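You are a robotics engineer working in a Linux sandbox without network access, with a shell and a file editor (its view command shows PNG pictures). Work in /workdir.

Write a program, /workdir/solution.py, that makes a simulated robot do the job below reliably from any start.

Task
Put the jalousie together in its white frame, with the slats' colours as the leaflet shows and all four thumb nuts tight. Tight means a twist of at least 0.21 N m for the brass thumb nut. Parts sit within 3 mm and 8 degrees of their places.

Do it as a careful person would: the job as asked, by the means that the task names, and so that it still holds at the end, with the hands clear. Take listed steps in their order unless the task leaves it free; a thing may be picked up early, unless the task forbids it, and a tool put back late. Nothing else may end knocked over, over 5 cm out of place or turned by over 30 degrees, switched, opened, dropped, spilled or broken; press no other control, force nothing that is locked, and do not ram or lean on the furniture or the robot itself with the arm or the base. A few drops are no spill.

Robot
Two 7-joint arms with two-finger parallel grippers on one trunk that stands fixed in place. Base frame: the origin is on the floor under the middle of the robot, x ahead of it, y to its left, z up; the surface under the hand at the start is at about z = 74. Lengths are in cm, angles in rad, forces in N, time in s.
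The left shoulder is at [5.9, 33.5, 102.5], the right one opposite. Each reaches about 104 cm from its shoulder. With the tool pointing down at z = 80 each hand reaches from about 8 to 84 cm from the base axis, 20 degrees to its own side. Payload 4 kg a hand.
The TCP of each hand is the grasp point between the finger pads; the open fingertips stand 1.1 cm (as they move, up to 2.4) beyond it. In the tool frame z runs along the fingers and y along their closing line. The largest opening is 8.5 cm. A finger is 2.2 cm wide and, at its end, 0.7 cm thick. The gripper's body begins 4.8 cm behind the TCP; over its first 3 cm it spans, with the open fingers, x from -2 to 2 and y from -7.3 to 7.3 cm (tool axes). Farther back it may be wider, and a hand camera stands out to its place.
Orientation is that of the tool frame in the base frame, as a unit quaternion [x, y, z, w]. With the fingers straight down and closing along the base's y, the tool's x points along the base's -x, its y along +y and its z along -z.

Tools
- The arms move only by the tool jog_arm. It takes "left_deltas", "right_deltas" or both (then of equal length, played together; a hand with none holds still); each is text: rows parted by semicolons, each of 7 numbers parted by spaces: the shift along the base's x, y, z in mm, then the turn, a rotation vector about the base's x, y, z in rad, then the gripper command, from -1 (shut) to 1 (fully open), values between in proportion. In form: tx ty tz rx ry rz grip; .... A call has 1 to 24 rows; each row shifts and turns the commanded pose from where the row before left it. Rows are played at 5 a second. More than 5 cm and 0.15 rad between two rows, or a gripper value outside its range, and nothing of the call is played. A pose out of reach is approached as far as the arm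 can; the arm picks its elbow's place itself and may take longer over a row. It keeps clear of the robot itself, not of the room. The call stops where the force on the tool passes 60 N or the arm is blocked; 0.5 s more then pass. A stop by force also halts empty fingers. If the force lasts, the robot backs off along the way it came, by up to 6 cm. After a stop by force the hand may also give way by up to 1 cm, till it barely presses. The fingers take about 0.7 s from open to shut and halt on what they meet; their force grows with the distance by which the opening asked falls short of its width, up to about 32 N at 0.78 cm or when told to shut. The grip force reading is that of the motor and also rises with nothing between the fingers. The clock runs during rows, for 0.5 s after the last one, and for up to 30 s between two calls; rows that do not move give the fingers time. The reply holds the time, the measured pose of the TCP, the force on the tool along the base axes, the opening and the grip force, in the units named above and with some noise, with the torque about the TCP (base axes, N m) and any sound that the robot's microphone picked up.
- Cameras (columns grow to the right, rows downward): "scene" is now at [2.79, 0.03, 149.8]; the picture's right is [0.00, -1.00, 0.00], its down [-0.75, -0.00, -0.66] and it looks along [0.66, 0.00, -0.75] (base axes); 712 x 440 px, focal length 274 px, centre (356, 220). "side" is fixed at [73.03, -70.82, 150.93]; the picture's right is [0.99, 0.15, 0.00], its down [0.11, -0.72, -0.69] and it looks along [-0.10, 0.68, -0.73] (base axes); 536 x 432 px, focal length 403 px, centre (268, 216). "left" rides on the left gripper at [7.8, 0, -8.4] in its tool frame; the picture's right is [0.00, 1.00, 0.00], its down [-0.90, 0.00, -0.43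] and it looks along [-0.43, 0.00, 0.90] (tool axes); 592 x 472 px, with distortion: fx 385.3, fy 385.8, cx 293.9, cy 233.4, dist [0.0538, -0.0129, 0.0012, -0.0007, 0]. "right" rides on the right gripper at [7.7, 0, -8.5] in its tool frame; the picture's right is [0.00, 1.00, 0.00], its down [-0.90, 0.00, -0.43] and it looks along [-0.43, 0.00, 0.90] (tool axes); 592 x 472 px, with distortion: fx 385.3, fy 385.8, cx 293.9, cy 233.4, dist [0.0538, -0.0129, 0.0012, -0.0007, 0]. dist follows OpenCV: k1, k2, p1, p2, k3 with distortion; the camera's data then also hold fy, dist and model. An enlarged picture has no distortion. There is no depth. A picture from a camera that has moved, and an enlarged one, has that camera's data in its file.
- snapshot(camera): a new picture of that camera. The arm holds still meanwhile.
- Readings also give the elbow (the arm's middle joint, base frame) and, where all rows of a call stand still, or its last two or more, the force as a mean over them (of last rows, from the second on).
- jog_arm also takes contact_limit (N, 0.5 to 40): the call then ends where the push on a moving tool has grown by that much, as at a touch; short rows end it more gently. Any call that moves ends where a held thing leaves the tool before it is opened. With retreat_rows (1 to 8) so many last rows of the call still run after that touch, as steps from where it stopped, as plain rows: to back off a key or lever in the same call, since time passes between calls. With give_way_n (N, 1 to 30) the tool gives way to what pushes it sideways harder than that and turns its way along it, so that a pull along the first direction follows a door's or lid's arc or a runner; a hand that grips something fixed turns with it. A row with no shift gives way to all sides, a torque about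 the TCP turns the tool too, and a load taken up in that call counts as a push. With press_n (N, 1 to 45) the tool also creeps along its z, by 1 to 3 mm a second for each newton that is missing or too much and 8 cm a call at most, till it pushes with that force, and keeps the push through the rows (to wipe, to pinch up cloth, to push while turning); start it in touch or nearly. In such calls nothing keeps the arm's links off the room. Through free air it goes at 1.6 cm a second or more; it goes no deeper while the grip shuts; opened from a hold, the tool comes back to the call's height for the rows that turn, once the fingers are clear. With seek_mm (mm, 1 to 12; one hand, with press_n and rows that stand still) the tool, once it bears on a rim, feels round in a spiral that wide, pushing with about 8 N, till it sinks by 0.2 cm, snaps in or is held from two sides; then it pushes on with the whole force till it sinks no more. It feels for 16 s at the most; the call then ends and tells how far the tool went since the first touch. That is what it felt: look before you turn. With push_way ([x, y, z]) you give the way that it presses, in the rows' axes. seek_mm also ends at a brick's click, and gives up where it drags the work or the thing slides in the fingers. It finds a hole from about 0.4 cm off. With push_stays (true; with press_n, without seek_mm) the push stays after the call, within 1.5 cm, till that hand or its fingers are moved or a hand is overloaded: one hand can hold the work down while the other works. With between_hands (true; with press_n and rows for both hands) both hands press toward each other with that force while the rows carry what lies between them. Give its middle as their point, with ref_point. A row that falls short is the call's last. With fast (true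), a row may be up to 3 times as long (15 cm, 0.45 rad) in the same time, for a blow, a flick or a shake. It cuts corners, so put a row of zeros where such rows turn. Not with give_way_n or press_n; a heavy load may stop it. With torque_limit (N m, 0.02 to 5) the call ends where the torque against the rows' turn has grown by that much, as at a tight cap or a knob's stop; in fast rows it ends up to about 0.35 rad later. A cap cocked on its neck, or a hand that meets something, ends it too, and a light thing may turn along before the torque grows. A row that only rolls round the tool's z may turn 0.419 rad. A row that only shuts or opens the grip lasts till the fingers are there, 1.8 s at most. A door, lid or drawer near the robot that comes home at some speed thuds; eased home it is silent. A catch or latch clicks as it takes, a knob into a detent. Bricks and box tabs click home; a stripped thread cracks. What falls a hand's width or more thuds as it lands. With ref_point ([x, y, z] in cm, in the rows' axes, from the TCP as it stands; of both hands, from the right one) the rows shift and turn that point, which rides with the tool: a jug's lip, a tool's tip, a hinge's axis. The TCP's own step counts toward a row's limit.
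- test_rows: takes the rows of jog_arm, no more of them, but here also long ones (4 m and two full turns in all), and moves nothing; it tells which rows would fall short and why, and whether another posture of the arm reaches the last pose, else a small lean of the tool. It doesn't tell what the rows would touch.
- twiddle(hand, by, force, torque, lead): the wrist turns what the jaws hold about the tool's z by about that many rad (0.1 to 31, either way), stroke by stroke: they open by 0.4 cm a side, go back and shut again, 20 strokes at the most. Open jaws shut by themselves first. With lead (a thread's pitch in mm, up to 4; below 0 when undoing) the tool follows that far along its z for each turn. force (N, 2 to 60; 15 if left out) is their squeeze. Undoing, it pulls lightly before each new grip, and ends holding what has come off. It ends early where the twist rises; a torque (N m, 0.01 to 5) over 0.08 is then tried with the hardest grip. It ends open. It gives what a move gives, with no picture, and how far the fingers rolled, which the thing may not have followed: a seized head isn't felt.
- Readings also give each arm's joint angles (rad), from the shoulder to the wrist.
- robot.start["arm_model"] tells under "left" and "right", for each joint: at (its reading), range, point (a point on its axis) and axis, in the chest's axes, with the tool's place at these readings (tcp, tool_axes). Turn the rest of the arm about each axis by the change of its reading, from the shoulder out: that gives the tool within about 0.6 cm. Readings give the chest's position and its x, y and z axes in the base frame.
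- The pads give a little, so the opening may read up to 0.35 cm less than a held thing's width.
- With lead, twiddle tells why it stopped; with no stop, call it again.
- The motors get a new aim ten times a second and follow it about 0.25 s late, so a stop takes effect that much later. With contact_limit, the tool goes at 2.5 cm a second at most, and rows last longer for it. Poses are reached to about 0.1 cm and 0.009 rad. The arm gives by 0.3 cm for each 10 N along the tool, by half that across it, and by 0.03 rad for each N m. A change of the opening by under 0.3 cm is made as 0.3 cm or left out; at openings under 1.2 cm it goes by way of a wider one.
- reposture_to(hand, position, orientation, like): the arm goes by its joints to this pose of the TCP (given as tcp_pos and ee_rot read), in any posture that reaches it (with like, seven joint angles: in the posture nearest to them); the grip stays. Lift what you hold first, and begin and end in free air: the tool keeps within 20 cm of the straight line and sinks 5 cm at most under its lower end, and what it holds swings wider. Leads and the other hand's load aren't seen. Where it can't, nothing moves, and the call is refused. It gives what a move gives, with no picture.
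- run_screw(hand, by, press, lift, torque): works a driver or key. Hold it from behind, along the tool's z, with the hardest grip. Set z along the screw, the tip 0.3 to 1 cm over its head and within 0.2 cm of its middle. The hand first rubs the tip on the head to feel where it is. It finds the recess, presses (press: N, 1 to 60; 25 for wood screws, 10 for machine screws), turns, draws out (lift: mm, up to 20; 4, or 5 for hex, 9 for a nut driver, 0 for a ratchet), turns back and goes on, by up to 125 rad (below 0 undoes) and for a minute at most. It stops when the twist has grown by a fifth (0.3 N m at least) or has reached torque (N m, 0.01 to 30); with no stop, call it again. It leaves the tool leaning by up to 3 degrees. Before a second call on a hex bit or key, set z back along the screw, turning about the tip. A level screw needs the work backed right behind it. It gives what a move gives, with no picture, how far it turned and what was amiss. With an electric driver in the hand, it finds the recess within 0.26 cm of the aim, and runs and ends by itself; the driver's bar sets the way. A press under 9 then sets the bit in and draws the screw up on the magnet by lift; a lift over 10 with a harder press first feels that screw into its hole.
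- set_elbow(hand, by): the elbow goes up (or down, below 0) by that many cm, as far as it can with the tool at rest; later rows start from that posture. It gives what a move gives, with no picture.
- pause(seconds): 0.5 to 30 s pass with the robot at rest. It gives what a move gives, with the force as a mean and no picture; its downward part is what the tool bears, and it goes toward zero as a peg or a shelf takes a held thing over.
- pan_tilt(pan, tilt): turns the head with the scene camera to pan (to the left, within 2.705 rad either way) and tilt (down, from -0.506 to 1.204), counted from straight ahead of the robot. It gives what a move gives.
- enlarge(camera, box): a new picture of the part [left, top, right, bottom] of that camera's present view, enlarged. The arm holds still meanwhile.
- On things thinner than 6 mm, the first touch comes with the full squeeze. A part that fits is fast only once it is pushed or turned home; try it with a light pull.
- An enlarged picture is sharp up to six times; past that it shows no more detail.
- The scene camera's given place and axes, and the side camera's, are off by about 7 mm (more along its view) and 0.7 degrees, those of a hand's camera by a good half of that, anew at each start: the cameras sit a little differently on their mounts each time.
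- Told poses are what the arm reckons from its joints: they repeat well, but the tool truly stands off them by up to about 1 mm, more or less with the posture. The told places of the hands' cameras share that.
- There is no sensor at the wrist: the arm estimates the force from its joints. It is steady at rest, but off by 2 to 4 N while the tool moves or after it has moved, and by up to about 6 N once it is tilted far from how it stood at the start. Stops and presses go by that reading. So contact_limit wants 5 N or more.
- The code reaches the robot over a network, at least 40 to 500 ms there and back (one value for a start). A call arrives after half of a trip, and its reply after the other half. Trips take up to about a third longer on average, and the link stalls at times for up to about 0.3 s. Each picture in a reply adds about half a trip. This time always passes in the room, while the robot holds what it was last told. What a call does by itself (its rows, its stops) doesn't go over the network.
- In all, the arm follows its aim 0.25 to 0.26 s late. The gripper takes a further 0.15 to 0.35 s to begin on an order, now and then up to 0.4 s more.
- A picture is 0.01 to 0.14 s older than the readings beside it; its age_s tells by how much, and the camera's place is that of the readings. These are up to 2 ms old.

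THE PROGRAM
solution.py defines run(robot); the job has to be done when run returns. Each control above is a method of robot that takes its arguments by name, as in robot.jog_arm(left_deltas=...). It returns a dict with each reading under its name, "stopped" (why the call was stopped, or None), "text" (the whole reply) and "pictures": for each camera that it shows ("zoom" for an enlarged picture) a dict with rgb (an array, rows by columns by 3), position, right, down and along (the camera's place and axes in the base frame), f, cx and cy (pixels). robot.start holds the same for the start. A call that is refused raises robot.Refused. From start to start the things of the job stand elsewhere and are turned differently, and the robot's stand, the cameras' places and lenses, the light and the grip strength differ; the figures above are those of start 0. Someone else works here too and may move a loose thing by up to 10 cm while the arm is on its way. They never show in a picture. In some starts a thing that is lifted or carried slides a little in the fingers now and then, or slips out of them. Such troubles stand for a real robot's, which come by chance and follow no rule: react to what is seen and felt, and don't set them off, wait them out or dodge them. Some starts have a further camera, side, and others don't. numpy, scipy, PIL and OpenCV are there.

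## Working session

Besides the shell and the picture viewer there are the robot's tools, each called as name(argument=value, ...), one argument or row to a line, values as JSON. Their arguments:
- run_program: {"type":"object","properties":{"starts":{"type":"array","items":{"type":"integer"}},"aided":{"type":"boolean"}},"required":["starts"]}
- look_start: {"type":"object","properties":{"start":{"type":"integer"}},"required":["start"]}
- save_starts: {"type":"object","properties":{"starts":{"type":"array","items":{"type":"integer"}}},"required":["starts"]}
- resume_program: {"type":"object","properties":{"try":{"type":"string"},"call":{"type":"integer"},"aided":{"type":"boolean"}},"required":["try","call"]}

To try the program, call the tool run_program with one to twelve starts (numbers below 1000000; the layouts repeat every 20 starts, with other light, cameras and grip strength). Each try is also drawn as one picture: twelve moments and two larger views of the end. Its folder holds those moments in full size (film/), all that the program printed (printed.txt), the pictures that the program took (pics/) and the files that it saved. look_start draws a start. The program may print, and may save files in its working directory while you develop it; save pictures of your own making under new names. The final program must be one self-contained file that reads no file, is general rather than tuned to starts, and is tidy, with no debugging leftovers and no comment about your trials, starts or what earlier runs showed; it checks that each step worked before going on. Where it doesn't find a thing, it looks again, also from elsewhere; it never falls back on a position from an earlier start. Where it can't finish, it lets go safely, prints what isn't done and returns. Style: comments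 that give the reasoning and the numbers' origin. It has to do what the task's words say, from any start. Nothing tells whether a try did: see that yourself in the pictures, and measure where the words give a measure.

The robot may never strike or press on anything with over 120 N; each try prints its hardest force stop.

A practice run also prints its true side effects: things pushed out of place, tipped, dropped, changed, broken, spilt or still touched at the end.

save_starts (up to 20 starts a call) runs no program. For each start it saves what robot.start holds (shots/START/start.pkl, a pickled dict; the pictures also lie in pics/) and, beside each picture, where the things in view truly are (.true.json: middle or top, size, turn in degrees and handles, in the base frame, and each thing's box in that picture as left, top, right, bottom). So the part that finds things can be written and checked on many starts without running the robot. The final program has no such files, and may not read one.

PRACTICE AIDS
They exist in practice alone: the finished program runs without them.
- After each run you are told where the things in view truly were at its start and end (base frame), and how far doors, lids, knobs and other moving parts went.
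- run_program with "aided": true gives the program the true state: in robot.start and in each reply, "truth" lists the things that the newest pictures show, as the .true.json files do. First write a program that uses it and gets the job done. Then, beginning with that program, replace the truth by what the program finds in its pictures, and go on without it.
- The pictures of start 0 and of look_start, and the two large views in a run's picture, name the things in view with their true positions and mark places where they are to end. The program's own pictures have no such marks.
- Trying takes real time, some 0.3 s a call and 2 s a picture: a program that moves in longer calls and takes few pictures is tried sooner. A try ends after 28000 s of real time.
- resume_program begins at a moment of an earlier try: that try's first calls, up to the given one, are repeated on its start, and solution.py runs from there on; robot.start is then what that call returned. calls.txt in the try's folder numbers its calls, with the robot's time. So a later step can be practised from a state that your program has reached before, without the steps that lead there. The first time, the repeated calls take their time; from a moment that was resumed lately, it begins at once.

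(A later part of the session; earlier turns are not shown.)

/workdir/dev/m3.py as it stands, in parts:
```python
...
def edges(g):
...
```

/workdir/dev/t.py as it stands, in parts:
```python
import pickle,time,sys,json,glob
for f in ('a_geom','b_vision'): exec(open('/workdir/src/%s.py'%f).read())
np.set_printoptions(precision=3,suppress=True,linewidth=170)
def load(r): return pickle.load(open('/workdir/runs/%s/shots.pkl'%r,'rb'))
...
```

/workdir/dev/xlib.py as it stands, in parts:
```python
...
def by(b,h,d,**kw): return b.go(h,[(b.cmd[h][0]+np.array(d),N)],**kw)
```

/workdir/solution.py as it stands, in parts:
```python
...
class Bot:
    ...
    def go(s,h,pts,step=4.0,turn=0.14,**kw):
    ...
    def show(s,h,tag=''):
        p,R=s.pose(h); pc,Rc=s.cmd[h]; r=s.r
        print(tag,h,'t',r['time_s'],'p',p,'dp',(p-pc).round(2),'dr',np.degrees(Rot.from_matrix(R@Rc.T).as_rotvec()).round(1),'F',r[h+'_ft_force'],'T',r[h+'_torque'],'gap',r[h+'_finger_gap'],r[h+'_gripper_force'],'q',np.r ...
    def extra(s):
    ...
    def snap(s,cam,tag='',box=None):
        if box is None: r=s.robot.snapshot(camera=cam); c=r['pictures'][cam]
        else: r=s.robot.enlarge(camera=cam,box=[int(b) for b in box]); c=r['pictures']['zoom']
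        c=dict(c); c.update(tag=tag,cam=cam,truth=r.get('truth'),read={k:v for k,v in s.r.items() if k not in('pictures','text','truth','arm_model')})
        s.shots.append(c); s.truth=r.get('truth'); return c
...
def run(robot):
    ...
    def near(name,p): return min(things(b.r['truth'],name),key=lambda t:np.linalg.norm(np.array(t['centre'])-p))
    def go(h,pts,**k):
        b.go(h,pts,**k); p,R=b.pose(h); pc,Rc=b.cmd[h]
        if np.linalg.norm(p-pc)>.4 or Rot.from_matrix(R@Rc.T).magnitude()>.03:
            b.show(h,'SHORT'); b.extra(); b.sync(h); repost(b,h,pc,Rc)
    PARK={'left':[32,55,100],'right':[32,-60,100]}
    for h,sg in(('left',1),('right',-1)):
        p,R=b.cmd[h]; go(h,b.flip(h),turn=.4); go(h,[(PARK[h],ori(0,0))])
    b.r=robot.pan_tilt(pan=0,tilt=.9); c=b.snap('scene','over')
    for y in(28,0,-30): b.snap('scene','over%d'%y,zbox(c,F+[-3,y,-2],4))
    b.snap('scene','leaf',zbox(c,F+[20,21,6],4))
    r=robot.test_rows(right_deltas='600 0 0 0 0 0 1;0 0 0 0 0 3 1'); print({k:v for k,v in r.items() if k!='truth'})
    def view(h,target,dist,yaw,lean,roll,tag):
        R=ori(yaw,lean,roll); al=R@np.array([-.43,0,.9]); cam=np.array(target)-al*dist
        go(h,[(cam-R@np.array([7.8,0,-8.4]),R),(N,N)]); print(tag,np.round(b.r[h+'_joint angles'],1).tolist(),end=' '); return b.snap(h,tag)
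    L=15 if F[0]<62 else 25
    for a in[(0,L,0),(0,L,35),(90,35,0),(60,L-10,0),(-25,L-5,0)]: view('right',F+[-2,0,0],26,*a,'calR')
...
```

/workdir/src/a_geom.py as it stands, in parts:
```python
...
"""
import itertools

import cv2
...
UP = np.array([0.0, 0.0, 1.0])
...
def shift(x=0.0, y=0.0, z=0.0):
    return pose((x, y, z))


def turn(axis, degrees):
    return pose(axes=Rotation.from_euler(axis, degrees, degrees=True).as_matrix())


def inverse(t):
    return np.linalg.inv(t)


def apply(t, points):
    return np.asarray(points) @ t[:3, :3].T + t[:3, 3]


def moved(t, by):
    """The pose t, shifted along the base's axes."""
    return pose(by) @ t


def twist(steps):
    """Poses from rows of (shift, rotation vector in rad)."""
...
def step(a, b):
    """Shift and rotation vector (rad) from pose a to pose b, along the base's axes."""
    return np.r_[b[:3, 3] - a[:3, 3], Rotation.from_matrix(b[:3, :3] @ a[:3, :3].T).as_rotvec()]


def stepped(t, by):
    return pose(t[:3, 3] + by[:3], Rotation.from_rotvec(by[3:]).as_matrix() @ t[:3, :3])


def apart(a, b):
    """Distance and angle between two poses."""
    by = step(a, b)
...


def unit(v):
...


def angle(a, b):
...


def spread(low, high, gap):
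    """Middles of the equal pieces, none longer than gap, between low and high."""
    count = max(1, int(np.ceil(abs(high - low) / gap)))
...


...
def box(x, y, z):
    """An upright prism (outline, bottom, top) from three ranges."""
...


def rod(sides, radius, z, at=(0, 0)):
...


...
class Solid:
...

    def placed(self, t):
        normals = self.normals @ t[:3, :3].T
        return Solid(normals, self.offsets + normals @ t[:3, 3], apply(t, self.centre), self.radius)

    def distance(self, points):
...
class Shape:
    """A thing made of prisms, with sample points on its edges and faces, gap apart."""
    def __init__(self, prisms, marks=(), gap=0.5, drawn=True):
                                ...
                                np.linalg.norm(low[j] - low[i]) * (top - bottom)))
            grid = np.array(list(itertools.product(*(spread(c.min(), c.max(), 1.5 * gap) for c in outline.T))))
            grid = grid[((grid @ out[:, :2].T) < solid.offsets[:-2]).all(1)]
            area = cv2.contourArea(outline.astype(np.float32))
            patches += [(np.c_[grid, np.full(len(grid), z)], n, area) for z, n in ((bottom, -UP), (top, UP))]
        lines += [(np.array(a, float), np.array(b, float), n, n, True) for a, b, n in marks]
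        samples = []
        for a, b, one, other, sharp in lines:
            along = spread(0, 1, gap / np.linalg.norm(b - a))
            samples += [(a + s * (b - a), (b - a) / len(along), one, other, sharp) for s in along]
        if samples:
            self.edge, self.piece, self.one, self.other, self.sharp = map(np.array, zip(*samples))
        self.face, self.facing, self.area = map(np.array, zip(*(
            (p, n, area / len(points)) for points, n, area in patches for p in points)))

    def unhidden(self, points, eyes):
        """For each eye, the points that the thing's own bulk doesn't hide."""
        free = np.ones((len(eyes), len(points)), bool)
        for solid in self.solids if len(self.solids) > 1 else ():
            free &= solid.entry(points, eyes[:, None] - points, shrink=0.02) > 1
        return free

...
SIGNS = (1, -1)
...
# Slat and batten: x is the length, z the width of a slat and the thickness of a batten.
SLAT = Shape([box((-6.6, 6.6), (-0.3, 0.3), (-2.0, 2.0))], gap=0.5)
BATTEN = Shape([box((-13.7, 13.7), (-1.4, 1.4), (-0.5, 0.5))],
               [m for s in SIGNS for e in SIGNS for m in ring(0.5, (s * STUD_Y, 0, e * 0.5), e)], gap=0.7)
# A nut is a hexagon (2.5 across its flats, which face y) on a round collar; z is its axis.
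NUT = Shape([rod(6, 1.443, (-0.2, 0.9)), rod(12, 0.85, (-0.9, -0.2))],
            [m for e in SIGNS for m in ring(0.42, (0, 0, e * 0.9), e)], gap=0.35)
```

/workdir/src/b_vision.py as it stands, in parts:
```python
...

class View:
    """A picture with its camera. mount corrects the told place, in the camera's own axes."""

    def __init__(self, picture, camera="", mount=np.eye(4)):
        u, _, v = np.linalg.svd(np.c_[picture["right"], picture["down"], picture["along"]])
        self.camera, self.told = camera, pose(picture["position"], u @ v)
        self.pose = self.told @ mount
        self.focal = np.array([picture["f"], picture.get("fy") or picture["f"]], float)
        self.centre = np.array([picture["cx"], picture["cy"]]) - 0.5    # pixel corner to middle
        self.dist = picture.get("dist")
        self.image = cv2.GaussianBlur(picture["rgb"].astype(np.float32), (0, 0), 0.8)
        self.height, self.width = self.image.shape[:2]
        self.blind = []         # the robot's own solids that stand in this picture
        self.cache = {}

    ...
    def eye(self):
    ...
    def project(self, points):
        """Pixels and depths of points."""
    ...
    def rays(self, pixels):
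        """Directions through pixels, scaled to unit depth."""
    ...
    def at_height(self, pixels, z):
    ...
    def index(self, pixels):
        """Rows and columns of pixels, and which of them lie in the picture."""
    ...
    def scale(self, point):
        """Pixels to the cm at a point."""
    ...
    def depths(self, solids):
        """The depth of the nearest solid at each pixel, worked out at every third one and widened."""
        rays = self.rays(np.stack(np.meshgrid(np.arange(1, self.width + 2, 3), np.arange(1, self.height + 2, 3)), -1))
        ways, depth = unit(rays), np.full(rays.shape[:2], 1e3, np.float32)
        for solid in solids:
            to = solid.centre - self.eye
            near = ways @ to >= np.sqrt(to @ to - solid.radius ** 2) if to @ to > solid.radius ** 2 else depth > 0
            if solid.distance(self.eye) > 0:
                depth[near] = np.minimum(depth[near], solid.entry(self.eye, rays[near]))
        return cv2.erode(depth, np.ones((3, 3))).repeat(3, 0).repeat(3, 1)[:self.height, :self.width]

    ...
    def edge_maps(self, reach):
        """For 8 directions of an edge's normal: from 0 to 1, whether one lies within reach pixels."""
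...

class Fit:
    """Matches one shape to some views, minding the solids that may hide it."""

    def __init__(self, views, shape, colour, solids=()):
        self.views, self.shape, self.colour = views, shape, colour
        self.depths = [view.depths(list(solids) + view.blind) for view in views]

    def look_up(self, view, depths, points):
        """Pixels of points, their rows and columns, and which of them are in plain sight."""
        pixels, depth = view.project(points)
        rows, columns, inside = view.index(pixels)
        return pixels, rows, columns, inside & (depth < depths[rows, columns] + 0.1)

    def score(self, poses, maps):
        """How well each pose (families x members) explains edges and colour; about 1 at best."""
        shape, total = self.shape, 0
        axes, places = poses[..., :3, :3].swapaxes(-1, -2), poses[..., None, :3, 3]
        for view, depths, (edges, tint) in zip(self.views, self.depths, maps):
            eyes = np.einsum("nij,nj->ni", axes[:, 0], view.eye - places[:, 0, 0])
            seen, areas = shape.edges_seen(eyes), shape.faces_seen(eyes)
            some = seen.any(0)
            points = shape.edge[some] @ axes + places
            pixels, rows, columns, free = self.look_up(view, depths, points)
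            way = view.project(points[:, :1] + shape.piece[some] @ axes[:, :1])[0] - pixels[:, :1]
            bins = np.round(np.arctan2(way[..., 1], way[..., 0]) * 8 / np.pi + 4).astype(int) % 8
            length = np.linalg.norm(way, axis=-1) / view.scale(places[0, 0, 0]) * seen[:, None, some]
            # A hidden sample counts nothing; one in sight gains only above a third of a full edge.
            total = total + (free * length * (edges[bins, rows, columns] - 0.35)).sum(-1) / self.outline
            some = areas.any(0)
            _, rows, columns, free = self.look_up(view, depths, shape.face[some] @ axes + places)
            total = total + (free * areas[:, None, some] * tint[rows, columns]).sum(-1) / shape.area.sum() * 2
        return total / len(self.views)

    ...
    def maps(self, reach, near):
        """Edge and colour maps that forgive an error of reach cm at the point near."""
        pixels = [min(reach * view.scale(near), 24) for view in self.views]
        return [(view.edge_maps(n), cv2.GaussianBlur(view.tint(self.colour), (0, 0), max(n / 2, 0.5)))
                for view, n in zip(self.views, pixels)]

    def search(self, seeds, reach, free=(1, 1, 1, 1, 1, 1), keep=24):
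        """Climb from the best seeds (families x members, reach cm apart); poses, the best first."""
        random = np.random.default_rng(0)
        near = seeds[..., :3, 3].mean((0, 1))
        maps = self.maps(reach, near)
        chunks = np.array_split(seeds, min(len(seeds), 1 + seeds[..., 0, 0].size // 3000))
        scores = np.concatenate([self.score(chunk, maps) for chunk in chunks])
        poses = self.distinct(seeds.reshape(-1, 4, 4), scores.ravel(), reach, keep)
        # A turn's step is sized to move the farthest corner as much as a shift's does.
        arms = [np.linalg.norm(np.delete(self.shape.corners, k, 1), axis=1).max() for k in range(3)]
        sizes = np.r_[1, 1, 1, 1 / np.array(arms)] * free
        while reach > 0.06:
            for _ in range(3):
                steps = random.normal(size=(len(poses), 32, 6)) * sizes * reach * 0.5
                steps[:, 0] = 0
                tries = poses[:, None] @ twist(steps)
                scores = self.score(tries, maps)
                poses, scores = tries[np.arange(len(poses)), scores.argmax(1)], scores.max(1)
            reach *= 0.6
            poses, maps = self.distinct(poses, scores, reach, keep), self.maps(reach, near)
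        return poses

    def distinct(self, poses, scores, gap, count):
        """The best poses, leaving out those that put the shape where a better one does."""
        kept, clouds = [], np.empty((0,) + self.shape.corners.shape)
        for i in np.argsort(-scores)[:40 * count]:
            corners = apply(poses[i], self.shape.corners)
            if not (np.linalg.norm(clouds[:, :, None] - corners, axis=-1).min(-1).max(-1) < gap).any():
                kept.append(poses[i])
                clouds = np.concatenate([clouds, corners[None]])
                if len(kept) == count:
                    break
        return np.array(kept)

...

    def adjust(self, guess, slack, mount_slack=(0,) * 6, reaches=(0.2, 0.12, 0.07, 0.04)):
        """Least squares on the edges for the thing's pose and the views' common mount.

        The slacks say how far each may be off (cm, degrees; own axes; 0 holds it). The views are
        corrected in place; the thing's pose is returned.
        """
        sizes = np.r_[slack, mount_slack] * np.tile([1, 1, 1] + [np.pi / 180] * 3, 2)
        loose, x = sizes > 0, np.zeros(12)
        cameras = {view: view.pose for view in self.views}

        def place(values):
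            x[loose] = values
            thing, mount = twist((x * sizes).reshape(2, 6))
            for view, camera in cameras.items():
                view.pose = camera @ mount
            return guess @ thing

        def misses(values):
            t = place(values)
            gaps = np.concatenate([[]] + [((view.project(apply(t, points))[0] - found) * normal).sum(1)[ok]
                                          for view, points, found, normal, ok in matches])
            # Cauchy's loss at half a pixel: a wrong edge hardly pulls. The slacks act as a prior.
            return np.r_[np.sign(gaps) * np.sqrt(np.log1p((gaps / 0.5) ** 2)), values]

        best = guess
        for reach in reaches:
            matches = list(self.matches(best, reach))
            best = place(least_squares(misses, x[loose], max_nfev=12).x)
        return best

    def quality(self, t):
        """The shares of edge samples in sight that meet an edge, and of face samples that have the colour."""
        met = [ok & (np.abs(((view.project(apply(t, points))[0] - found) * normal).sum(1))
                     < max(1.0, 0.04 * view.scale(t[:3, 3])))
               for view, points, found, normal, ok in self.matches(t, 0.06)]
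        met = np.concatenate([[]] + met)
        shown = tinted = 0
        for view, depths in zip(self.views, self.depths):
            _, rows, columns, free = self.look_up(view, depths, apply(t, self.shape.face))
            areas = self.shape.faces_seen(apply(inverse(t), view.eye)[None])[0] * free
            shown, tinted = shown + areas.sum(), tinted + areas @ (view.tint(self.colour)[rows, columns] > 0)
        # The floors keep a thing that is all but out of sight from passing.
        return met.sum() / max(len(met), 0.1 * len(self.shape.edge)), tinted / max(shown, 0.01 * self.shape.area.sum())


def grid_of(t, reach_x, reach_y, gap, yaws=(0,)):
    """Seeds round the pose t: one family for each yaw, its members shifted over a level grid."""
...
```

```bash
cd /workdir; python3 - <<'E'
import re
p='src/a_geom.py'; s=open(p).read()
s=s.replace("import itertools\n","import functools\nimport itertools\nfrom collections import namedtuple\n")
s=s.replace("""            along = spread(0, 1, gap / np.linalg.norm(b - a))
""","""            along = spread(0, 1, gap / np.linalg.norm(b - a))
""")
s=s.replace("""    def unhidden(self, points, eyes):""","""    def placed(self, t):
        return [solid.placed(t) for solid in self.solids]

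    def unhidden(self, points, eyes):""")
s=s.replace("""        self.face, self.facing, self.area = map(np.array, zip(*(
            (p, n, area / len(points)) for points, n, area in patches for p in points)))
""","""        self.face, self.facing, self.area = map(np.array, zip(*(
            (p, n, area / len(points)) for points, n, area in patches for p in points)))
        self.skin = np.vstack([self.corners, self.face] + ([self.edge] if drawn else []))
""")
s=s.replace("SLAT = Shape([box((-6.6, 6.6), (-0.3, 0.3), (-2.0, 2.0))], gap=0.5)","SLAT_SHAPE = Shape([box((-6.6, 6.6), (-0.3, 0.3), (-2.0, 2.0))], gap=0.5)")
s=s.replace("BATTEN = Shape([box((-13.7, 13.7), (-1.4, 1.4), (-0.5, 0.5))],\n               [m","BATTEN_SHAPE = Shape([box((-13.7, 13.7), (-1.4, 1.4), (-0.5, 0.5))],\n                     [m")
s=s.replace("NUT = Shape([rod(6, 1.443, (-0.2, 0.9)), rod(12, 0.85, (-0.9, -0.2))],\n            [m","NUT_SHAPE = Shape([rod(6, 1.443, (-0.2, 0.9)), rod(12, 0.85, (-0.9, -0.2))],\n                  [m")
s+='''
# The wooden fixtures are mere obstacles: the frame's corner brackets, the slats' rack and the
# battens' tray, each from the point of the table under the middle of what it holds.
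BRACKETS = Shape([prism for s in SIGNS for e in SIGNS for prism in (
    box((s * 3.9, s * 10.2), (e * 13.7, e * 15.1), (0, 1.3)),
    box((s * 8.8, s * 10.2), (e * 9.8, e * 13.7), (0, 1.3)))], gap=9, drawn=False)
RACK = Shape([box((-7.5, 7.5), (-11, 11), (0, 0.8))]
             + [box((s * 4.0, s * 5.5), (-10.9, 10.9), (0.8, 2.0)) for s in SIGNS], gap=9, drawn=False)
TRAY = Shape([box((-9.9, 9.9), (-13.5, 5.4), (0, 0.8))]
             + [box((s * 6.5, s * 7.5), (-5.1, 5.1), (0.8, 1.8)) for s in SIGNS], gap=9, drawn=False)
IN_RACK, ON_TRAY = 2.8, 2.3     # height of a waiting slat's and batten's middle over the table
'''
open(p,'w').write(s)

p='src/b_vision.py'; s=open(p).read()
s=s.replace('''    def __init__(self, picture, camera="", mount=np.eye(4)):''','''    def __init__(self, picture, mount=np.eye(4), blind=()):''')
s=s.replace('''        self.camera, self.told = camera, pose(picture["position"], u @ v)''','''        self.told = pose(picture["position"], u @ v)''')
s=s.replace('''        self.blind = []         # the robot's own solids that stand in this picture''','''        self.blind = list(blind)        # the robot's own solids, as they stood for this picture''')
i=s.index('class Fit:'); j=s.index('    def score(self')
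s=s[:i]+'''class Fit:
    """Matches one shape to some views. solids may hide it; twins are those of its own colour."""

    def __init__(self, views, shape, colour, solids=(), twins=()):
        self.views, self.shape, self.colour = views, shape, colour
        self.depths = [view.depths(list(solids) + view.blind) for view in views]
        # Colour that a twin accounts for is no sign of this thing.
        self.tints = [np.minimum(view.tint(colour), view.depths(twins) == FAR) for view in views]

    def look_up(self, view, depths, points):
        """Pixels of points, their rows and columns, and which of them are in plain sight."""
        pixels, depth = view.project(points)
        rows, columns, inside = view.index(pixels)
        return pixels, rows, columns, inside & (depth < depths[rows, columns] - 0.1)

'''+s[j:]
s=s.replace("class View:",'FAR = 1000.0        # the depth of a pixel that shows no known solid\n\n\nclass View:',1).replace("np.full(rays.shape[:2], 1e3, np.float32)","np.full(rays.shape[:2], FAR, np.float32)")
s=s.replace('''        return [(view.edge_maps(n), cv2.GaussianBlur(view.tint(self.colour), (0, 0), max(n / 2, 0.5)))
                for view, n in zip(self.views, pixels)]''','''        return [(view.edge_maps(n), cv2.GaussianBlur(tint, (0, 0), max(n / 2, 0.5)))
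                for view, tint, n in zip(self.views, self.tints, pixels)]''')
i=s.index('    def search(self'); j=s.index('    def distinct(')
s=s[:i]+'''    def search(self, seeds, reach, level=False, keep=24):
        """Climb from the best seeds (families x members, reach cm apart); poses, the best first.

        With level, the thing only slides and swivels as on a table.
        """
        random = np.random.default_rng(0)
        near = seeds[..., :3, 3].mean((0, 1))
        maps = self.maps(reach, near)
        chunks = np.array_split(seeds, min(len(seeds), 1 + seeds[..., 0, 0].size // 3000))
        scores = np.concatenate([self.score(chunk, maps) for chunk in chunks])
        poses = self.distinct(seeds.reshape(-1, 4, 4), scores.ravel(), reach, keep)
        # A turn's step is sized to move the farthest corner as much as a shift's does.
        levers = np.array([np.linalg.norm(np.delete(self.shape.corners, k, 1), axis=1).max() for k in range(3)])
        sizes = np.r_[1, 1, 0, 0, 0, 1 / levers.max()] if level else np.r_[1, 1, 1, 1 / levers]
        while reach > 0.06:
            for _ in range(3):
                steps = random.normal(size=(len(poses), 32, 6)) * sizes * reach * 0.5
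                steps[:, 0] = 0
                if level:
                    steps = (steps.reshape(len(poses), -1, 3) @ poses[:, :3, :3]).reshape(steps.shape)
                tries = poses[:, None] @ twist(steps)
                scores = self.score(tries, maps)
                poses, scores = tries[np.arange(len(poses)), scores.argmax(1)], scores.max(1)
            reach *= 0.6
            poses, maps = self.distinct(poses, scores, reach, keep), self.maps(reach, near)
        return poses

'''+s[j:]
i=s.index('    def adjust(self'); j=s.index('    def quality(')
s=s[:i]+'''    def adjust(self, guess, slack, level=False, reaches=(0.2, 0.12, 0.07, 0.04)):
        """Least squares on the edges. slack: how far the guess may be off, in three shifts and three
        turns, along the thing's own axes or, with level, along the base's."""
        sizes = np.r_[slack[:3], np.radians(slack[3:])]

        def place(x):
            return stepped(guess, x * sizes) if level else guess @ twist(x * sizes)

        def misses(x):
            gaps = self.gaps(place(x), matches)
            # Cauchy's loss at half a pixel: a wrong edge hardly pulls. The slack acts as a prior.
            return np.r_[np.sign(gaps) * np.sqrt(np.log1p((gaps / 0.5) ** 2)), x]

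        best = np.zeros(6)
        for reach in reaches:
            matches = list(self.matches(place(best), reach))
            best = least_squares(misses, best, max_nfev=15).x
        return place(best)

    @staticmethod
    def gaps(t, matches):
        return np.concatenate([[]] + [((view.project(apply(t, points))[0] - found) * normal).sum(1)[ok]
                                      for view, points, found, normal, ok in matches])

'''+s[j:]
s=s.replace('''        met = [ok & (np.abs(((view.project(apply(t, points))[0] - found) * normal).sum(1))
                     < max(1.0, 0.04 * view.scale(t[:3, 3])))
               for view, points, found, normal, ok in self.matches(t, 0.06)]
        met = np.concatenate([[]] + met)
        shown = tinted = 0
''','''        met = drawn = shown = tinted = 0
        for match in self.matches(t, 0.06):
            met += (np.abs(self.gaps(t, [match])) < max(1.0, 0.05 * match[0].scale(t[:3, 3]))).sum()
            drawn += len(match[1])
''').replace("return met.sum() / max(len(met), 0.1 * len(self.shape.edge))","return met / max(drawn, 0.1 * len(self.shape.edge))")
open(p,'w').write(s)
E
cat > src/c_arm.py <<'E'


# ------------------------------------------------------------------------------------- arms

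class Trouble(Exception):
    """A step went wrong; a fresh look and another try may mend it."""


DOWN = turn("x", 180)       # the tool pointing down, with its camera on the far side
WIDE = 8.5                  # the largest opening
HOVER = 7.0                 # this far back along the tool, the hand camera has a grip point mid-picture


def attitude(yaw=0, lean=0, roll=0):
    """A tool orientation; lean brings the wrist toward the robot, roll takes it to the right."""
    return turn("z", yaw) @ turn("x", roll) @ turn("y", -lean) @ DOWN


def back(distance):
    return shift(z=-distance)


def fingertip(gap):
    """How far the tips stand beyond the TCP: 2.4 nearly shut, 1.1 wide open, on the linkage's arc."""
    return 2.38 - 1.28 * (max(gap - 1.5, 0) / 7) ** 2


@functools.lru_cache(None)
def gripper(gap):
    """The hand as boxes in the tool's axes, from its data sheet and from pictures of it."""
    tip, inner = fingertip(gap), gap / 2
    # A finger in steps from its chamfered end: half width, thickness, from and to behind the tip.
    finger = ((0.7, 0.7, 0, 0.4), (1.1, 0.75, 0.4, 2.0), (1.1, 1.4, 2.0, 3.8), (1.4, 2.4, 3.8, 4.6), (1.9, 3.4, 4.6, 6.0))
    prisms = [box((-half, half), (s * inner, s * (inner + thick)), (tip - start, tip - end))
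              for half, thick, start, end in finger for s in SIGNS]
    knuckle = max(6.4, inner + 3.1)
    prisms += [box((-2, 2), (-max(5, inner + 3.1), max(5, inner + 3.1)), (tip - 6, tip - 7.2)),
               box((-2, 2), (-knuckle, knuckle), (tip - 7.2, -7.8)),
               box((-4, 4), (-6.4, 6.4), (-7.8, -10)), box((-4.6, 4.6), (-4.6, 4.6), (-10, -20)),
               box((5.8, 9.8), (-2, 2), (-6.4, -11.5)),         # the camera
               box((-6.2, -3), (-1.7, 1.7), (-7.3, -11.5)),     # the block opposite
               box((4, 8), (-4.6, 4.6), (-14, -19))]            # the wrist's white housing
    return Shape(prisms, gap=1.0, drawn=False)


def between(a, b, shares):
    """Tool poses from a to b. Tilt and yaw blend apart, so the wrist never goes the long way round."""
    ends = []
    for t in (a, b):
        tilt = unit(np.cross(-UP, t[:3, 2])) * np.radians(angle(-UP, t[:3, 2]))
        ahead = Rotation.from_rotvec(-tilt).apply(t[:3, 0])
        ends.append(np.r_[t[:3, 3], tilt, np.arctan2(ahead[1], ahead[0])])
    blend = ends[0] + np.asarray(shares)[:, None] * (ends[1] - ends[0])
    return twist(blend[:, :6]) @ twist(blend[:, 6:] * (0, 0, 0, 0, 0, 1)) @ DOWN


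def trace(corners, pace):
    """The poses, one for each row, of a way through the corners."""
    poses = []
    for a, b in zip(corners, corners[1:]):
        swept = sum(apart(*pair)[1] for pair in itertools.combinations(between(a, b, (0, 0.5)), 2)) * 2
        count = int(np.ceil(max(apart(a, b)[0] / pace, swept / 7.5) - 1e-3))     # a row may turn 8.6 deg
        poses += list(between(a, b, np.arange(1, count + 1) / count)) if count > 0 else []
    return poses


class Arm:
    """One arm: its reach, its commanded pose (aim), and the part it holds (at grasp, from the tool)."""

    HOME = [0, 0.5, 0, 1.8, 0, 0.8, 0]      # joint angles with the elbow up and the wrist untwisted

    def __init__(self, link, name):
        self.link, self.name, self.side = link, name, 1 if name == "left" else -1
        model = link.robot.start["arm_model"][name]
        joints = np.array(model["point"] + [model["tcp"]]) + link.robot.start["chest position"]
        self.shoulder = joints[1]
        self.upper, self.fore, self.hand = np.linalg.norm(np.diff(joints[[1, 3, 5, 7]], axis=0), axis=1)
        self.home = pose((32, 58 * self.side, 100)) @ DOWN      # beside the work, out of the head's sight
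        self.aim, self.asked = self.pose, WIDE
        self.held = self.grasp = self.width = None

    def reading(self, what):
        return np.array(self.link.last[self.name + "_" + what])

    @property
    def pose(self):
        return pose(self.reading("tcp_pos"), Rotation.from_quat(self.reading("ee_rot")).as_matrix())

    @property
    def gap(self):
        return float(self.reading("finger_gap"))

    def solids(self):
        return gripper(round(self.gap, 1)).placed(self.pose)

    def strain(self, poses):
        """How awkward tool poses are with the elbow up: 0 at ease, 4 at a joint's limit, inf beyond reach."""
        way = poses[..., :3, 2]
        to = poses[..., :3, 3] - self.hand * way - self.shoulder
        reach = np.linalg.norm(to, axis=-1, keepdims=True)
        hinge = unit(np.cross((0, 0.15 * self.side, 1), to))
        along = np.clip((self.upper ** 2 - self.fore ** 2 + reach ** 2) / (2 * reach), -self.upper, self.upper)
        forearm = to - along * unit(to) - np.sqrt(self.upper ** 2 - along ** 2) * np.cross(unit(to), hinge)
        wrist = np.cross(forearm, way)
        bend, swing, roll = (np.degrees(np.arccos(np.clip((unit(a) * unit(b)).sum(-1), -1, 1))) for a, b in (
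            (forearm, way), (hinge, wrist), (wrist, -poses[..., :3, 1])))
        reach, full = reach[..., 0], self.upper + self.fore
        # Each term is 1 where its joint is as near its end, or the wrist as near straight, as works well.
        terms = ((reach - full + 9) / 10, (36 - reach) / 10, (35 - bend) / 22, (bend - 85) / 25,
                 (swing - 30) / 90, (roll - 30) / 120, (way[..., 2] + 0.7) / 0.35)
        return np.where(reach < full - 0.9, 4 * sum(np.maximum(term, 0) ** 2 for term in terms), np.inf)

    def rows(self, start, poses):
        steps = [step(a, b) for a, b in zip([start] + list(poses), poses)]
        return ";".join(" ".join("%.5f" % v for v in (*by[:3] * 10, *by[3:], 2 * self.asked / WIDE - 1)) for by in steps)

    def play(self, poses, **options):
        """Go through the poses, one to a row; tells whether the last was reached without a stop."""
        for first in range(0, len(poses), 24):
            batch = poses[first:first + 24]
            reply = self.link.call("jog_arm", **{self.name + "_deltas": self.rows(self.aim, batch)}, **options)
            # A row out of reach isn't reported as a stop, but like one it resets the commanded pose.
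            distance, degrees = apart(self.pose, batch[-1])
            arrived = not reply["stopped"] and distance < 0.45 and degrees < 2.5
            self.aim = batch[-1] if arrived else self.pose
            if self.held and self.gap < 0.4 * self.width:
                part = self.let_go()
                part.lose()
                raise Trouble("a %s slipped out of the %s hand" % (part.kind.name, self.name))
            if not arrived:
                return False
        return True

    def move(self, *corners, pace=4.0):
        """A move through free air. The last row stands still, so that a picture after it is true."""
        if not self.play(trace([self.aim, *corners], pace) + [corners[-1]]):
            raise Trouble("the %s arm stopped short (%s)" % (self.name, self.link.last["stopped"]))

    def toward(self, target):
        """The aim that brings the measured pose to target: the joints stick by up to a millimetre."""
        return stepped(self.aim, step(self.pose, target))

    def settle(self, target):
        for _ in range(3):
            distance, degrees = apart(self.pose, target)
            if distance < 0.035 and degrees < 0.13:
                break
            self.move(self.toward(target), pace=2.0)

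    def feel(self, target, limit=7, pace=0.2):
        """Creep to target, stopping at a touch; tells how far short of it the tool is, along its way.

        The force reading wanders by 4 N, hence the limit. At 1 cm/s a stop comes 2.5 mm late: 8 N more.
        """
        way = unit(target[:3, 3] - self.pose[:3, 3])
        aim = self.toward(target)
        self.play(trace([self.aim, aim], pace) or [aim], contact_limit=limit)
        return way @ (target[:3, 3] - self.pose[:3, 3])

    def jaws(self, gap):
        self.asked = gap
        self.play([self.aim])

    def let_go(self):
        """Book the held part as lying where the hand has it."""
        part, self.held = self.held, None
        part.pose = self.pose @ self.grasp
        return part

    def can_follow(self, poses):
        """The robot's own verdict on a way: it knows the present posture and the other arm."""
        some = [poses[i] for i in sorted(set(np.linspace(0, len(poses) - 1, 24).round().astype(int)))]
        verdict = self.link.robot.test_rows(**{self.name + "_deltas": self.rows(self.aim, some)})
        return self.name + " hand would fall short" not in verdict

    def swing_to(self, target):
        """Go by the joints, which also untwists the arm. For free air only."""
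        try:
            self.link.call("reposture_to", hand=self.name, position=target[:3, 3].tolist(), like=self.HOME,
                           orientation=Rotation.from_matrix(target[:3, :3]).as_quat().tolist())
        except self.link.robot.Refused as why:
            raise Trouble("the %s arm has no way to its pose (%s)" % (self.name, why))
        self.aim = target if apart(self.pose, target)[0] < 0.45 else self.pose


class Link:
    """The robot and its latest readings."""

    def __init__(self, robot):
        self.robot, self.last = robot, robot.start

    def call(self, control, **arguments):
        self.last = getattr(self.robot, control)(**arguments)
        return self.last


# ------------------------------------------------------------------------------------ parts

# tool: the tool's pose in the part's axes; width: what the jaws then span; opening: to get round it.
Grip = namedtuple("Grip", "tool width opening cost")
# flips: turns that leave it looking the same; turns: orientations to search from, a reach apart at
# its ends; viewing: camera distance that shows it whole; least: cm2 of its colour worth a look.
Kind = namedtuple("Kind", "name shape flips turns reach viewing least")


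def bar_grip(top, sink, lean, along, width):
    """The tool over a bar's top face, with the fingertips' lowest corner sink below that face."""
    slant = np.radians(abs(lean))
    past = (sink - 0.7 * np.sin(slant)) / np.cos(slant)
    return shift(along, 0, top) @ attitude(lean=lean) @ back(fingertip(width) - past)


def turns(yaws, pitches, rolls):
    return np.array([turn("z", a) @ turn("y", b) @ turn("x", c) for a in yaws for b in pitches for c in rolls])


BAR_FLIPS = np.array([np.eye(4)] + [turn(axis, 180) for axis in "xyz"])
SLAT = Kind("slat", SLAT_SHAPE, BAR_FLIPS,
            turns(range(0, 180, 10), (0, 12, -12, 25, -25), range(0, 180, 30)), 1.0, 25, 3.0)
BATTEN = Kind("batten", BATTEN_SHAPE, BAR_FLIPS,
              turns(range(0, 180, 6), (0, 6, -6, 13, -13), range(0, 180, 45)), 1.0, 32, 15.0)
NUT = Kind("nut", NUT_SHAPE, turns(range(0, 360, 60), [0], [0]),
           np.array([t @ turn("z", spin) for spin in (0, 20, 40) for t in [np.eye(4), DOWN, *(
               turn("z", a) @ turn("y", b) for b in range(22, 160, 22) for a in range(0, 360, 24))]]), 0.5, 19, 1.0)

# A slat is held by its top 1.3 cm: then it is 1.5 cm into its slot before the fingers near the frame.
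# An opening of 1.8 leaves 6 mm to the slat and 8 mm to its neighbours in the rack.
SLOT_GRIPS = [Grip(bar_grip(2, 1.3, lean, 0, 0.6), 0.6, 1.8, abs(lean - 15) / 20) for lean in (15, 25, 5, 35)]
FACE_GRIPS = [Grip(bar_grip(2, sink, lean, along, 0.6), 0.6, 1.8, abs(lean - 15) / 20 + abs(along) / 2 + 3 * (1.3 - sink))
              for lean in (15, 0, 30, -15, 45, -30) for along in (0, 2, -2, 4, -4) for sink in (1.3, 0.8)]
# A slat that lies flat can only be taken by its edges, with the tips just off the table.
EDGE_GRIPS = [Grip(turn("x", 90) @ bar_grip(0.3, sink, lean, along, 4.0), 4.0, opening,
                   abs(lean - 10) / 20 + abs(along) / 4 + 3 * (0.9 - sink) + (5.0 - opening))
              for lean in (0, 15, -15, 30) for along in (-2.5, 2.5, -4.5, 4.5, 0)
              for sink in (0.9, 0.5, 0.35) for opening in (5.0, 4.5)]
BATTEN_GRIPS = [Grip(bar_grip(0.5, sink, lean, along, 2.8), 2.8, 4.0, abs(lean - 20) / 30 + abs(along) / 3 + 2 * (1.2 - sink))
                for lean in (20, 10, 30, 0, 40, -15) for along in (0, -3, 3) for sink in (1.2, 0.8)]
SIDE_GRIPS = [Grip(turn("x", 90) @ bar_grip(1.4, 1.3, lean, along, 1.0), 1.0, 2.2, 2 + abs(along) / 3)
              for lean in (0, 15, 30) for along in (0, -4, 4)]


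def nut_grip(lean, past, spin=0):
    """The tips end past cm beyond the middle of the flats: at 0.75 they clear the batten by 2.5 mm."""
    width = 2.887 * np.cos(np.radians(30 - abs(spin)))
    return Grip(turn("z", spin) @ shift(z=0.35) @ attitude(lean=lean) @ back(fingertip(width) - past),
                width, width + 1.2, abs(lean) / 60 + abs(spin) / 30 + 3 * (0.75 - past))


WRENCH_GRIPS = [nut_grip(lean, past) for lean in (0, 10, 20, 30, 40, 45) for past in (0.75, 0.5)]
ANY_NUT_GRIPS = [nut_grip(lean, past, spin) for lean in range(-165, 181, 15) for past in (0.75, 0.4)
                 for spin in (0, 15, -15, 30)]


class Part:
    """A loose part. pose is None while it isn't found; sure once a hand camera has measured it."""

    def __init__(self, kind, colour):
        self.kind, self.colour = kind, colour
        self.pose = self.last_place = None
        self.sure = self.fitted = False
        self.failures = 0

    def lose(self):
        if self.pose is not None:
            self.last_place = self.pose[:3, 3]
        self.pose, self.sure = None, False

    def nearest_flip(self, t, like):
        """The pose t, relabelled by the part's symmetry to be nearest to like."""
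        return min(t @ self.kind.flips, key=lambda flipped: apart(flipped, like)[1])
E
sed -i "s/for f in ('a_geom','b_vision')/for f in ('a_geom','b_vision','c_arm')/" dev/t.py
python3 - <<'E'
exec(open('/workdir/dev/t.py').read())
print(len(gripper(1.8).skin),len(NUT.turns),len(SLAT.turns),len(BATTEN.turns))
class R: start=pickle.load(open('/workdir/shots/0/start.pkl','rb'))
a=Arm(Link(R),'right'); print(a.shoulder,a.upper,a.fore,a.hand)
for p,at in (((32,-58,100),(0,0,0)),((74,5,81),(0,15,35)),((54,-18,81),(0,15,35)),((61,20,79),(90,15,0)),((41,14,79),(90,15,0)),((81.4,-3,82),(90,35,-8)),((81,12,82),(30,40,0)),((81,12,82),(0,40,0)),((38,-40,77),(0,0,0)),((38,-40,77),(0,30,0)),((38,-40,77),(90,30,0))):
    print(p,at,a.strain(pose(p)@attitude(*at)))
E
```

```text
1172 321 540 600
[  6.   -33.55 102.48] 42.07847668345421 31.443366550037222 30.95000807754339
(32, -58, 100) (0, 0, 0) 0.006399706615191444
(74, 5, 81) (0, 15, 35) 0.005550758037507011
(54, -18, 81) (0, 15, 35) 1.8724506439857591
(61, 20, 79) (90, 15, 0) 2.1877883379603746
(41, 14, 79) (90, 15, 0) 0.09978419053508972
(81.4, -3, 82) (90, 35, -8) inf
(81, 12, 82) (30, 40, 0) 0.9891310781644971
(81, 12, 82) (0, 40, 0) 2.2384443378911607
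(38, -40, 77) (0, 0, 0) 2.181074917059181
(38, -40, 77) (0, 30, 0) 28.519721930850807
(38, -40, 77) (90, 30, 0) 3.882357842713985
```

```bash
cd /workdir; python3 - <<'E'
p='src/c_arm.py'; s=open(p).read()
i=s.index('def trace('); j=s.index('class Arm:')
s=s[:i]+'''def trace(corners, pace):
    """One pose for each row of a way through the corners. A still row at each keeps it from being cut."""
    poses = []
    for a, b in zip(corners, corners[1:]):
        rough = between(a, b, np.linspace(0, 1, 5))
        swept = sum(apart(*pair)[1] for pair in zip(rough, rough[1:]))
        count = int(np.ceil(max(apart(a, b)[0] / pace, swept / min(7.5, 4 * pace))))    # a row may turn 8.6 deg
        if apart(a, b)[0] + swept > 1e-3:
            poses += [*between(a, b, np.arange(1, count + 1) / count), b]
    return poses or [corners[-1]]


'''+s[j:]
s=s.replace('''        """A move through free air. The last row stands still, so that a picture after it is true."""
        if not self.play(trace([self.aim, *corners], pace) + [corners[-1]]):''','''        if not self.play(trace([self.aim, *corners], pace)):''')
s=s.replace('''        aim = self.toward(target)
        self.play(trace([self.aim, aim], pace) or [aim], contact_limit=limit)''','''        self.play(trace([self.aim, self.toward(target)], pace), contact_limit=limit)''')
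s=s.replace('''        self.last = getattr(self.robot, control)(**arguments)''','''        self.last = {**self.last, **getattr(self.robot, control)(**arguments)}''')
s=s.replace('''        self.aim, self.asked = self.pose, WIDE
''','''        self.camera = inverse(self.pose) @ View(link.robot.start["pictures"][name]).told
        self.aim, self.asked = self.pose, WIDE
''')
open(p,'w').write(s)
E
cat > src/d_bench.py <<'E'


# -------------------------------------------------------------------- the bench and the ways

@functools.lru_cache(None)
def swept_hand(opening, width):
    """Points on the hand as it comes in along its axis and then closes."""
    return np.vstack([gripper(round(width, 1)).skin] + [gripper(round(opening, 1)).skin - d * UP for d in (0, 1.5, 3.5, HOVER)])


# poses: those that the part goes through at this goal, the one where it is let go first.
Goal = namedtuple("Goal", "cost poses")
Plan = namedtuple("Plan", "cost arm grip flip skew goal")


class Bench:
    """What is known to stand on the table, and how the arms get about among it."""

    CELL, MAP_FROM = 0.5, np.array([-30.0, -60.0])      # the map of the table, in the frame's axes

    def __init__(self, robot):
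        self.link = Link(robot)
        self.left, self.right = self.arms = Arm(self.link, "left"), Arm(self.link, "right")
        self.frame = self.bare = None
        self.table = 74.0       # as told, until the frame's height is measured
        self.fixtures = []
        self.slats = [Part(SLAT, colour) for colour in ("yellow", "teal") for _ in range(4)]
        self.battens = [Part(BATTEN, "white") for _ in range(2)]
        self.nuts = [Part(NUT, "yellow") for _ in range(4)]

    def other(self, arm):
        return self.right if arm is self.left else self.left

    def part_solids(self, but=None, colour=None):
        return [solid for part in self.slats + self.battens + self.nuts
                if part is not but and part.pose is not None and colour in (None, part.colour)
                for solid in part.kind.shape.placed(part.pose)]

    def solids(self, but=None):
        return self.fixtures + FRAME.placed(self.frame) + self.part_solids(but)

    def before_leaflets(self, points):
        """How far points are in front of the leaflets. These stand 4 cm behind the frame and are
        26.5 cm high; some lean back, and one that is turned about leans out over its foot."""
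        local = apply(inverse(self.frame), points)
        height = local[..., 2] + FRAME_HEIGHT
        return np.maximum(13 + np.clip(0.73 * (26.5 - height), 0, 0.5 * np.abs(height)) - local[..., 0], height - 27)

    def room(self, points, solids, enough=3.0):
        """The least distance of points from the table, the leaflets and the solids, up to enough."""
        least = min(enough, points[:, 2].min() - self.table, self.before_leaflets(points).min())
        points = points[points[:, 2] < max(solid.centre[2] + min(solid.radius, 8) for solid in solids) + enough]
        low, high = points.min(0, initial=FAR), points.max(0, initial=-FAR)
        for solid in solids:
            if np.linalg.norm(np.clip(solid.centre, low, high) - solid.centre) < solid.radius + least and least > 0:
                least = min(least, solid.distance(points).min())
        return least

    def bare_around(self, points):
        """The radius of bare table under each point."""
        cells = (apply(inverse(self.frame), points)[..., :2] - self.MAP_FROM) / self.CELL
        return ndimage.map_coordinates(self.bare, np.moveaxis(cells, -1, 0), order=1)

    def spots(self, part, near):
        """Poses for a part to rest in on bare table in front of the frame, the best first."""
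        places = np.array([(x, y, -FRAME_HEIGHT) for x in np.arange(-22, -9, 0.5) for y in range(-32, 40, 2)])
        half = part.kind.shape.corners[:, 0].max()
        footprints = apply(self.frame, places[:, None] + np.linspace(-half, half, 9)[:, None] * (0, 1, 0))
        bare = self.bare_around(footprints).min(1)
        # Beyond 6.5 cm, room to topple without leaving the table, a short carry counts for more.
        merit = np.minimum(bare, 6.5) - 0.04 * np.linalg.norm(footprints[:, 4] - near, axis=1)
        chosen = []
        for i in np.argsort(-merit):
            if bare[i] > 3 and all(np.linalg.norm(places[i] - places[j]) > 3.5 for j in chosen):
                chosen.append(i)
                t = self.frame @ pose(places[i]) @ turn("z", 90) @ shift(z=-part.kind.shape.corners[:, 2].min())
                if self.room(apply(t, part.kind.shape.skin) + 3 * UP * 0.5, self.solids(part)) > 1.4:
                    yield t

    def cheapest(self, arm, tools, costs, grip, solids, bound):
        """Of the rows of tool poses, the cheapest that the arm reaches without touching: cost, index."""
        strain = np.maximum(arm.strain(tools), arm.strain(tools @ back(4))).max(1)
        totals, best = np.where(strain < 5, costs + strain, np.inf), None
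        for i in np.argsort(totals):
            if totals[i] >= bound:
                break
            points = np.vstack([apply(t, swept_hand(grip.opening, grip.width)) for t in tools[i]])
            room = self.room(points, solids, 0.6)
            if room > 0.07:
                # Things that aren't modelled, like another kit's, can only stand where the table isn't bare.
                low = points[points[:, 2] < self.table + 3]
                total = totals[i] + 4 * (0.6 - room) + (np.mean(self.bare_around(low) < 0.5) if len(low) else 0)
                if total < bound:
                    bound, best = total, i
        return bound, best

    def plan(self, part, start, goals, grips, arms, extra=()):
        """The cheapest arm and grip that take the part from the pose start and bring it to a goal."""
        solids, best, bound = self.solids(part) + list(extra), None, 30
        ends, end_costs = np.array([goal.poses for goal in goals]), np.array([goal.cost for goal in goals])
        for arm, grip in sorted(itertools.product(arms, grips), key=lambda choice: choice[1].cost):
            # Jaws that come a little askew set the part straight as they close, but push it about.
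            tips = shift(z=fingertip(grip.width) - 0.5)
            picks = [(flip, tips @ turn("x", a) @ inverse(tips), abs(a) / 4) for flip in part.kind.flips for a in (0, 14, -14)]
            tools = np.array([[start @ flip @ grip.tool @ skew] for flip, skew, _ in picks])
            cost, pick = self.cheapest(arm, tools, grip.cost + np.array([p[2] for p in picks]), grip, solids, bound)
            if pick is not None:
                release = grip._replace(opening=min(grip.opening, grip.width + (0.65 if grip.width < 1 else 1.2)))
                cost, end = self.cheapest(arm, ends @ grip.tool, cost + end_costs, release, solids, bound)
                if end is not None:
                    best, bound = Plan(cost, arm, grip, *picks[pick][:2], goals[end]), cost
        return best

    def routes(self, arm, end):
        """Corners of clear ways to the tool pose end, the lowest first: what slips has less far to fall."""
        start, solids = arm.aim, self.solids() + self.other(arm).solids()
        cloud = gripper(round(max(arm.gap, arm.asked), 1)).skin
        if arm.held:
            cloud, margin, floor = np.vstack([cloud, apply(arm.grasp, arm.held.kind.shape.skin)]), 0.9, 0
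        else:
            margin, floor = 2.5, self.table + 13       # high enough for the things that aren't modelled
        margin = min(self.room(apply(t, cloud), solids, margin) for t in (start, end)) - 0.05
        ahead = self.frame[:3, 0]
        front = min(start[:3, 3] @ ahead, end[:3, 3] @ ahead)
        for rise in (0, 0.7, 1.5, 2.5, 3.5, 5, 7, 10, 14):
            level = max(floor, min(start[2, 3], end[2, 3])) + rise
            a, b = (moved(t, max(0, level - t[2, 3]) * UP) for t in (start, end))
            # Straight across, or drawn toward the robot first: out of the rack, or away from the leaflets.
            for via in [()] + [[moved(t, (front - more - t[:3, 3] @ ahead) * ahead) for t in (a, b)] for more in (0, 8)[:1 + (not arm.held)]]:
                corners = [a, *via, b, end]
                poses = np.array(trace([start] + corners, 1.0 if arm.held else 2.5))
                points = (cloud @ poses[:, :3, :3].swapaxes(1, 2) + poses[:, None, :3, 3]).reshape(-1, 3)
                if arm.strain(poses).max() < max(12, arm.strain(start) + 1) and self.room(points, solids, margin) >= margin:
                    yield corners

    def travel(self, arm, end):
        for corners in itertools.islice(self.routes(arm, end), 4):
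            if arm.can_follow(trace([arm.aim] + corners, 4.0)):
                return arm.move(*corners, pace=3.0 if arm.held else 4.5)
        # The present posture is in the way: change it well above the table and clear of the leaflets.
        start, above = (moved(t, max(0, self.table + 20 - t[2, 3]) * UP
                              - max(0, 18 - self.before_leaflets(t[:3, 3])) * self.frame[:3, 0]) for t in (arm.aim, end))
        arm.move(moved(arm.aim, min(5, start[2, 3] - arm.aim[2, 3]) * UP), start)
        arm.swing_to(above)
        for corners in itertools.islice(self.routes(arm, end), 1):
            return arm.move(*corners, pace=3.0)
        raise Trouble("no clear way for the %s arm" % arm.name)

    def park(self, *arms):
        for arm in arms:
            if apart(arm.aim, arm.home)[0] > 2:
                self.travel(arm, arm.home)
                arm.swing_to(arm.home)
E
cat > src/e_find.py <<'E'


# ---------------------------------------------------------------------------------- finding

VIEW_ATTITUDES = np.array([attitude(yaw, lean, roll) for yaw in range(-80, 81, 20)
                           for lean in range(0, 51, 10) for roll in (0, 17, -17, 35, -35)])


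class Finder(Bench):
    """Calibrates the cameras and finds the parts."""

    def __init__(self, robot):
        super().__init__(robot)
        self.mounts = {camera: np.eye(4) for camera in ("scene", "left", "right")}
        self.overview = None

    def view(self, picture, camera):
        return View(picture, self.mounts[camera], self.left.solids() + self.right.solids())

    def snap(self, camera):
        return self.view(self.link.call("snapshot", camera=camera)["pictures"][camera], camera)

    def zoom(self, point, half_width):
        """The scene camera's picture of so many cm to each side of a point; sharp up to six times."""
        whole = np.array([self.overview.width, self.overview.height])
        size = whole * np.clip(2 * half_width * self.overview.scale(point) / whole[0], 1 / 6, 1)
        corner = np.clip(self.overview.project(point)[0] - size / 2, 0, whole - size)
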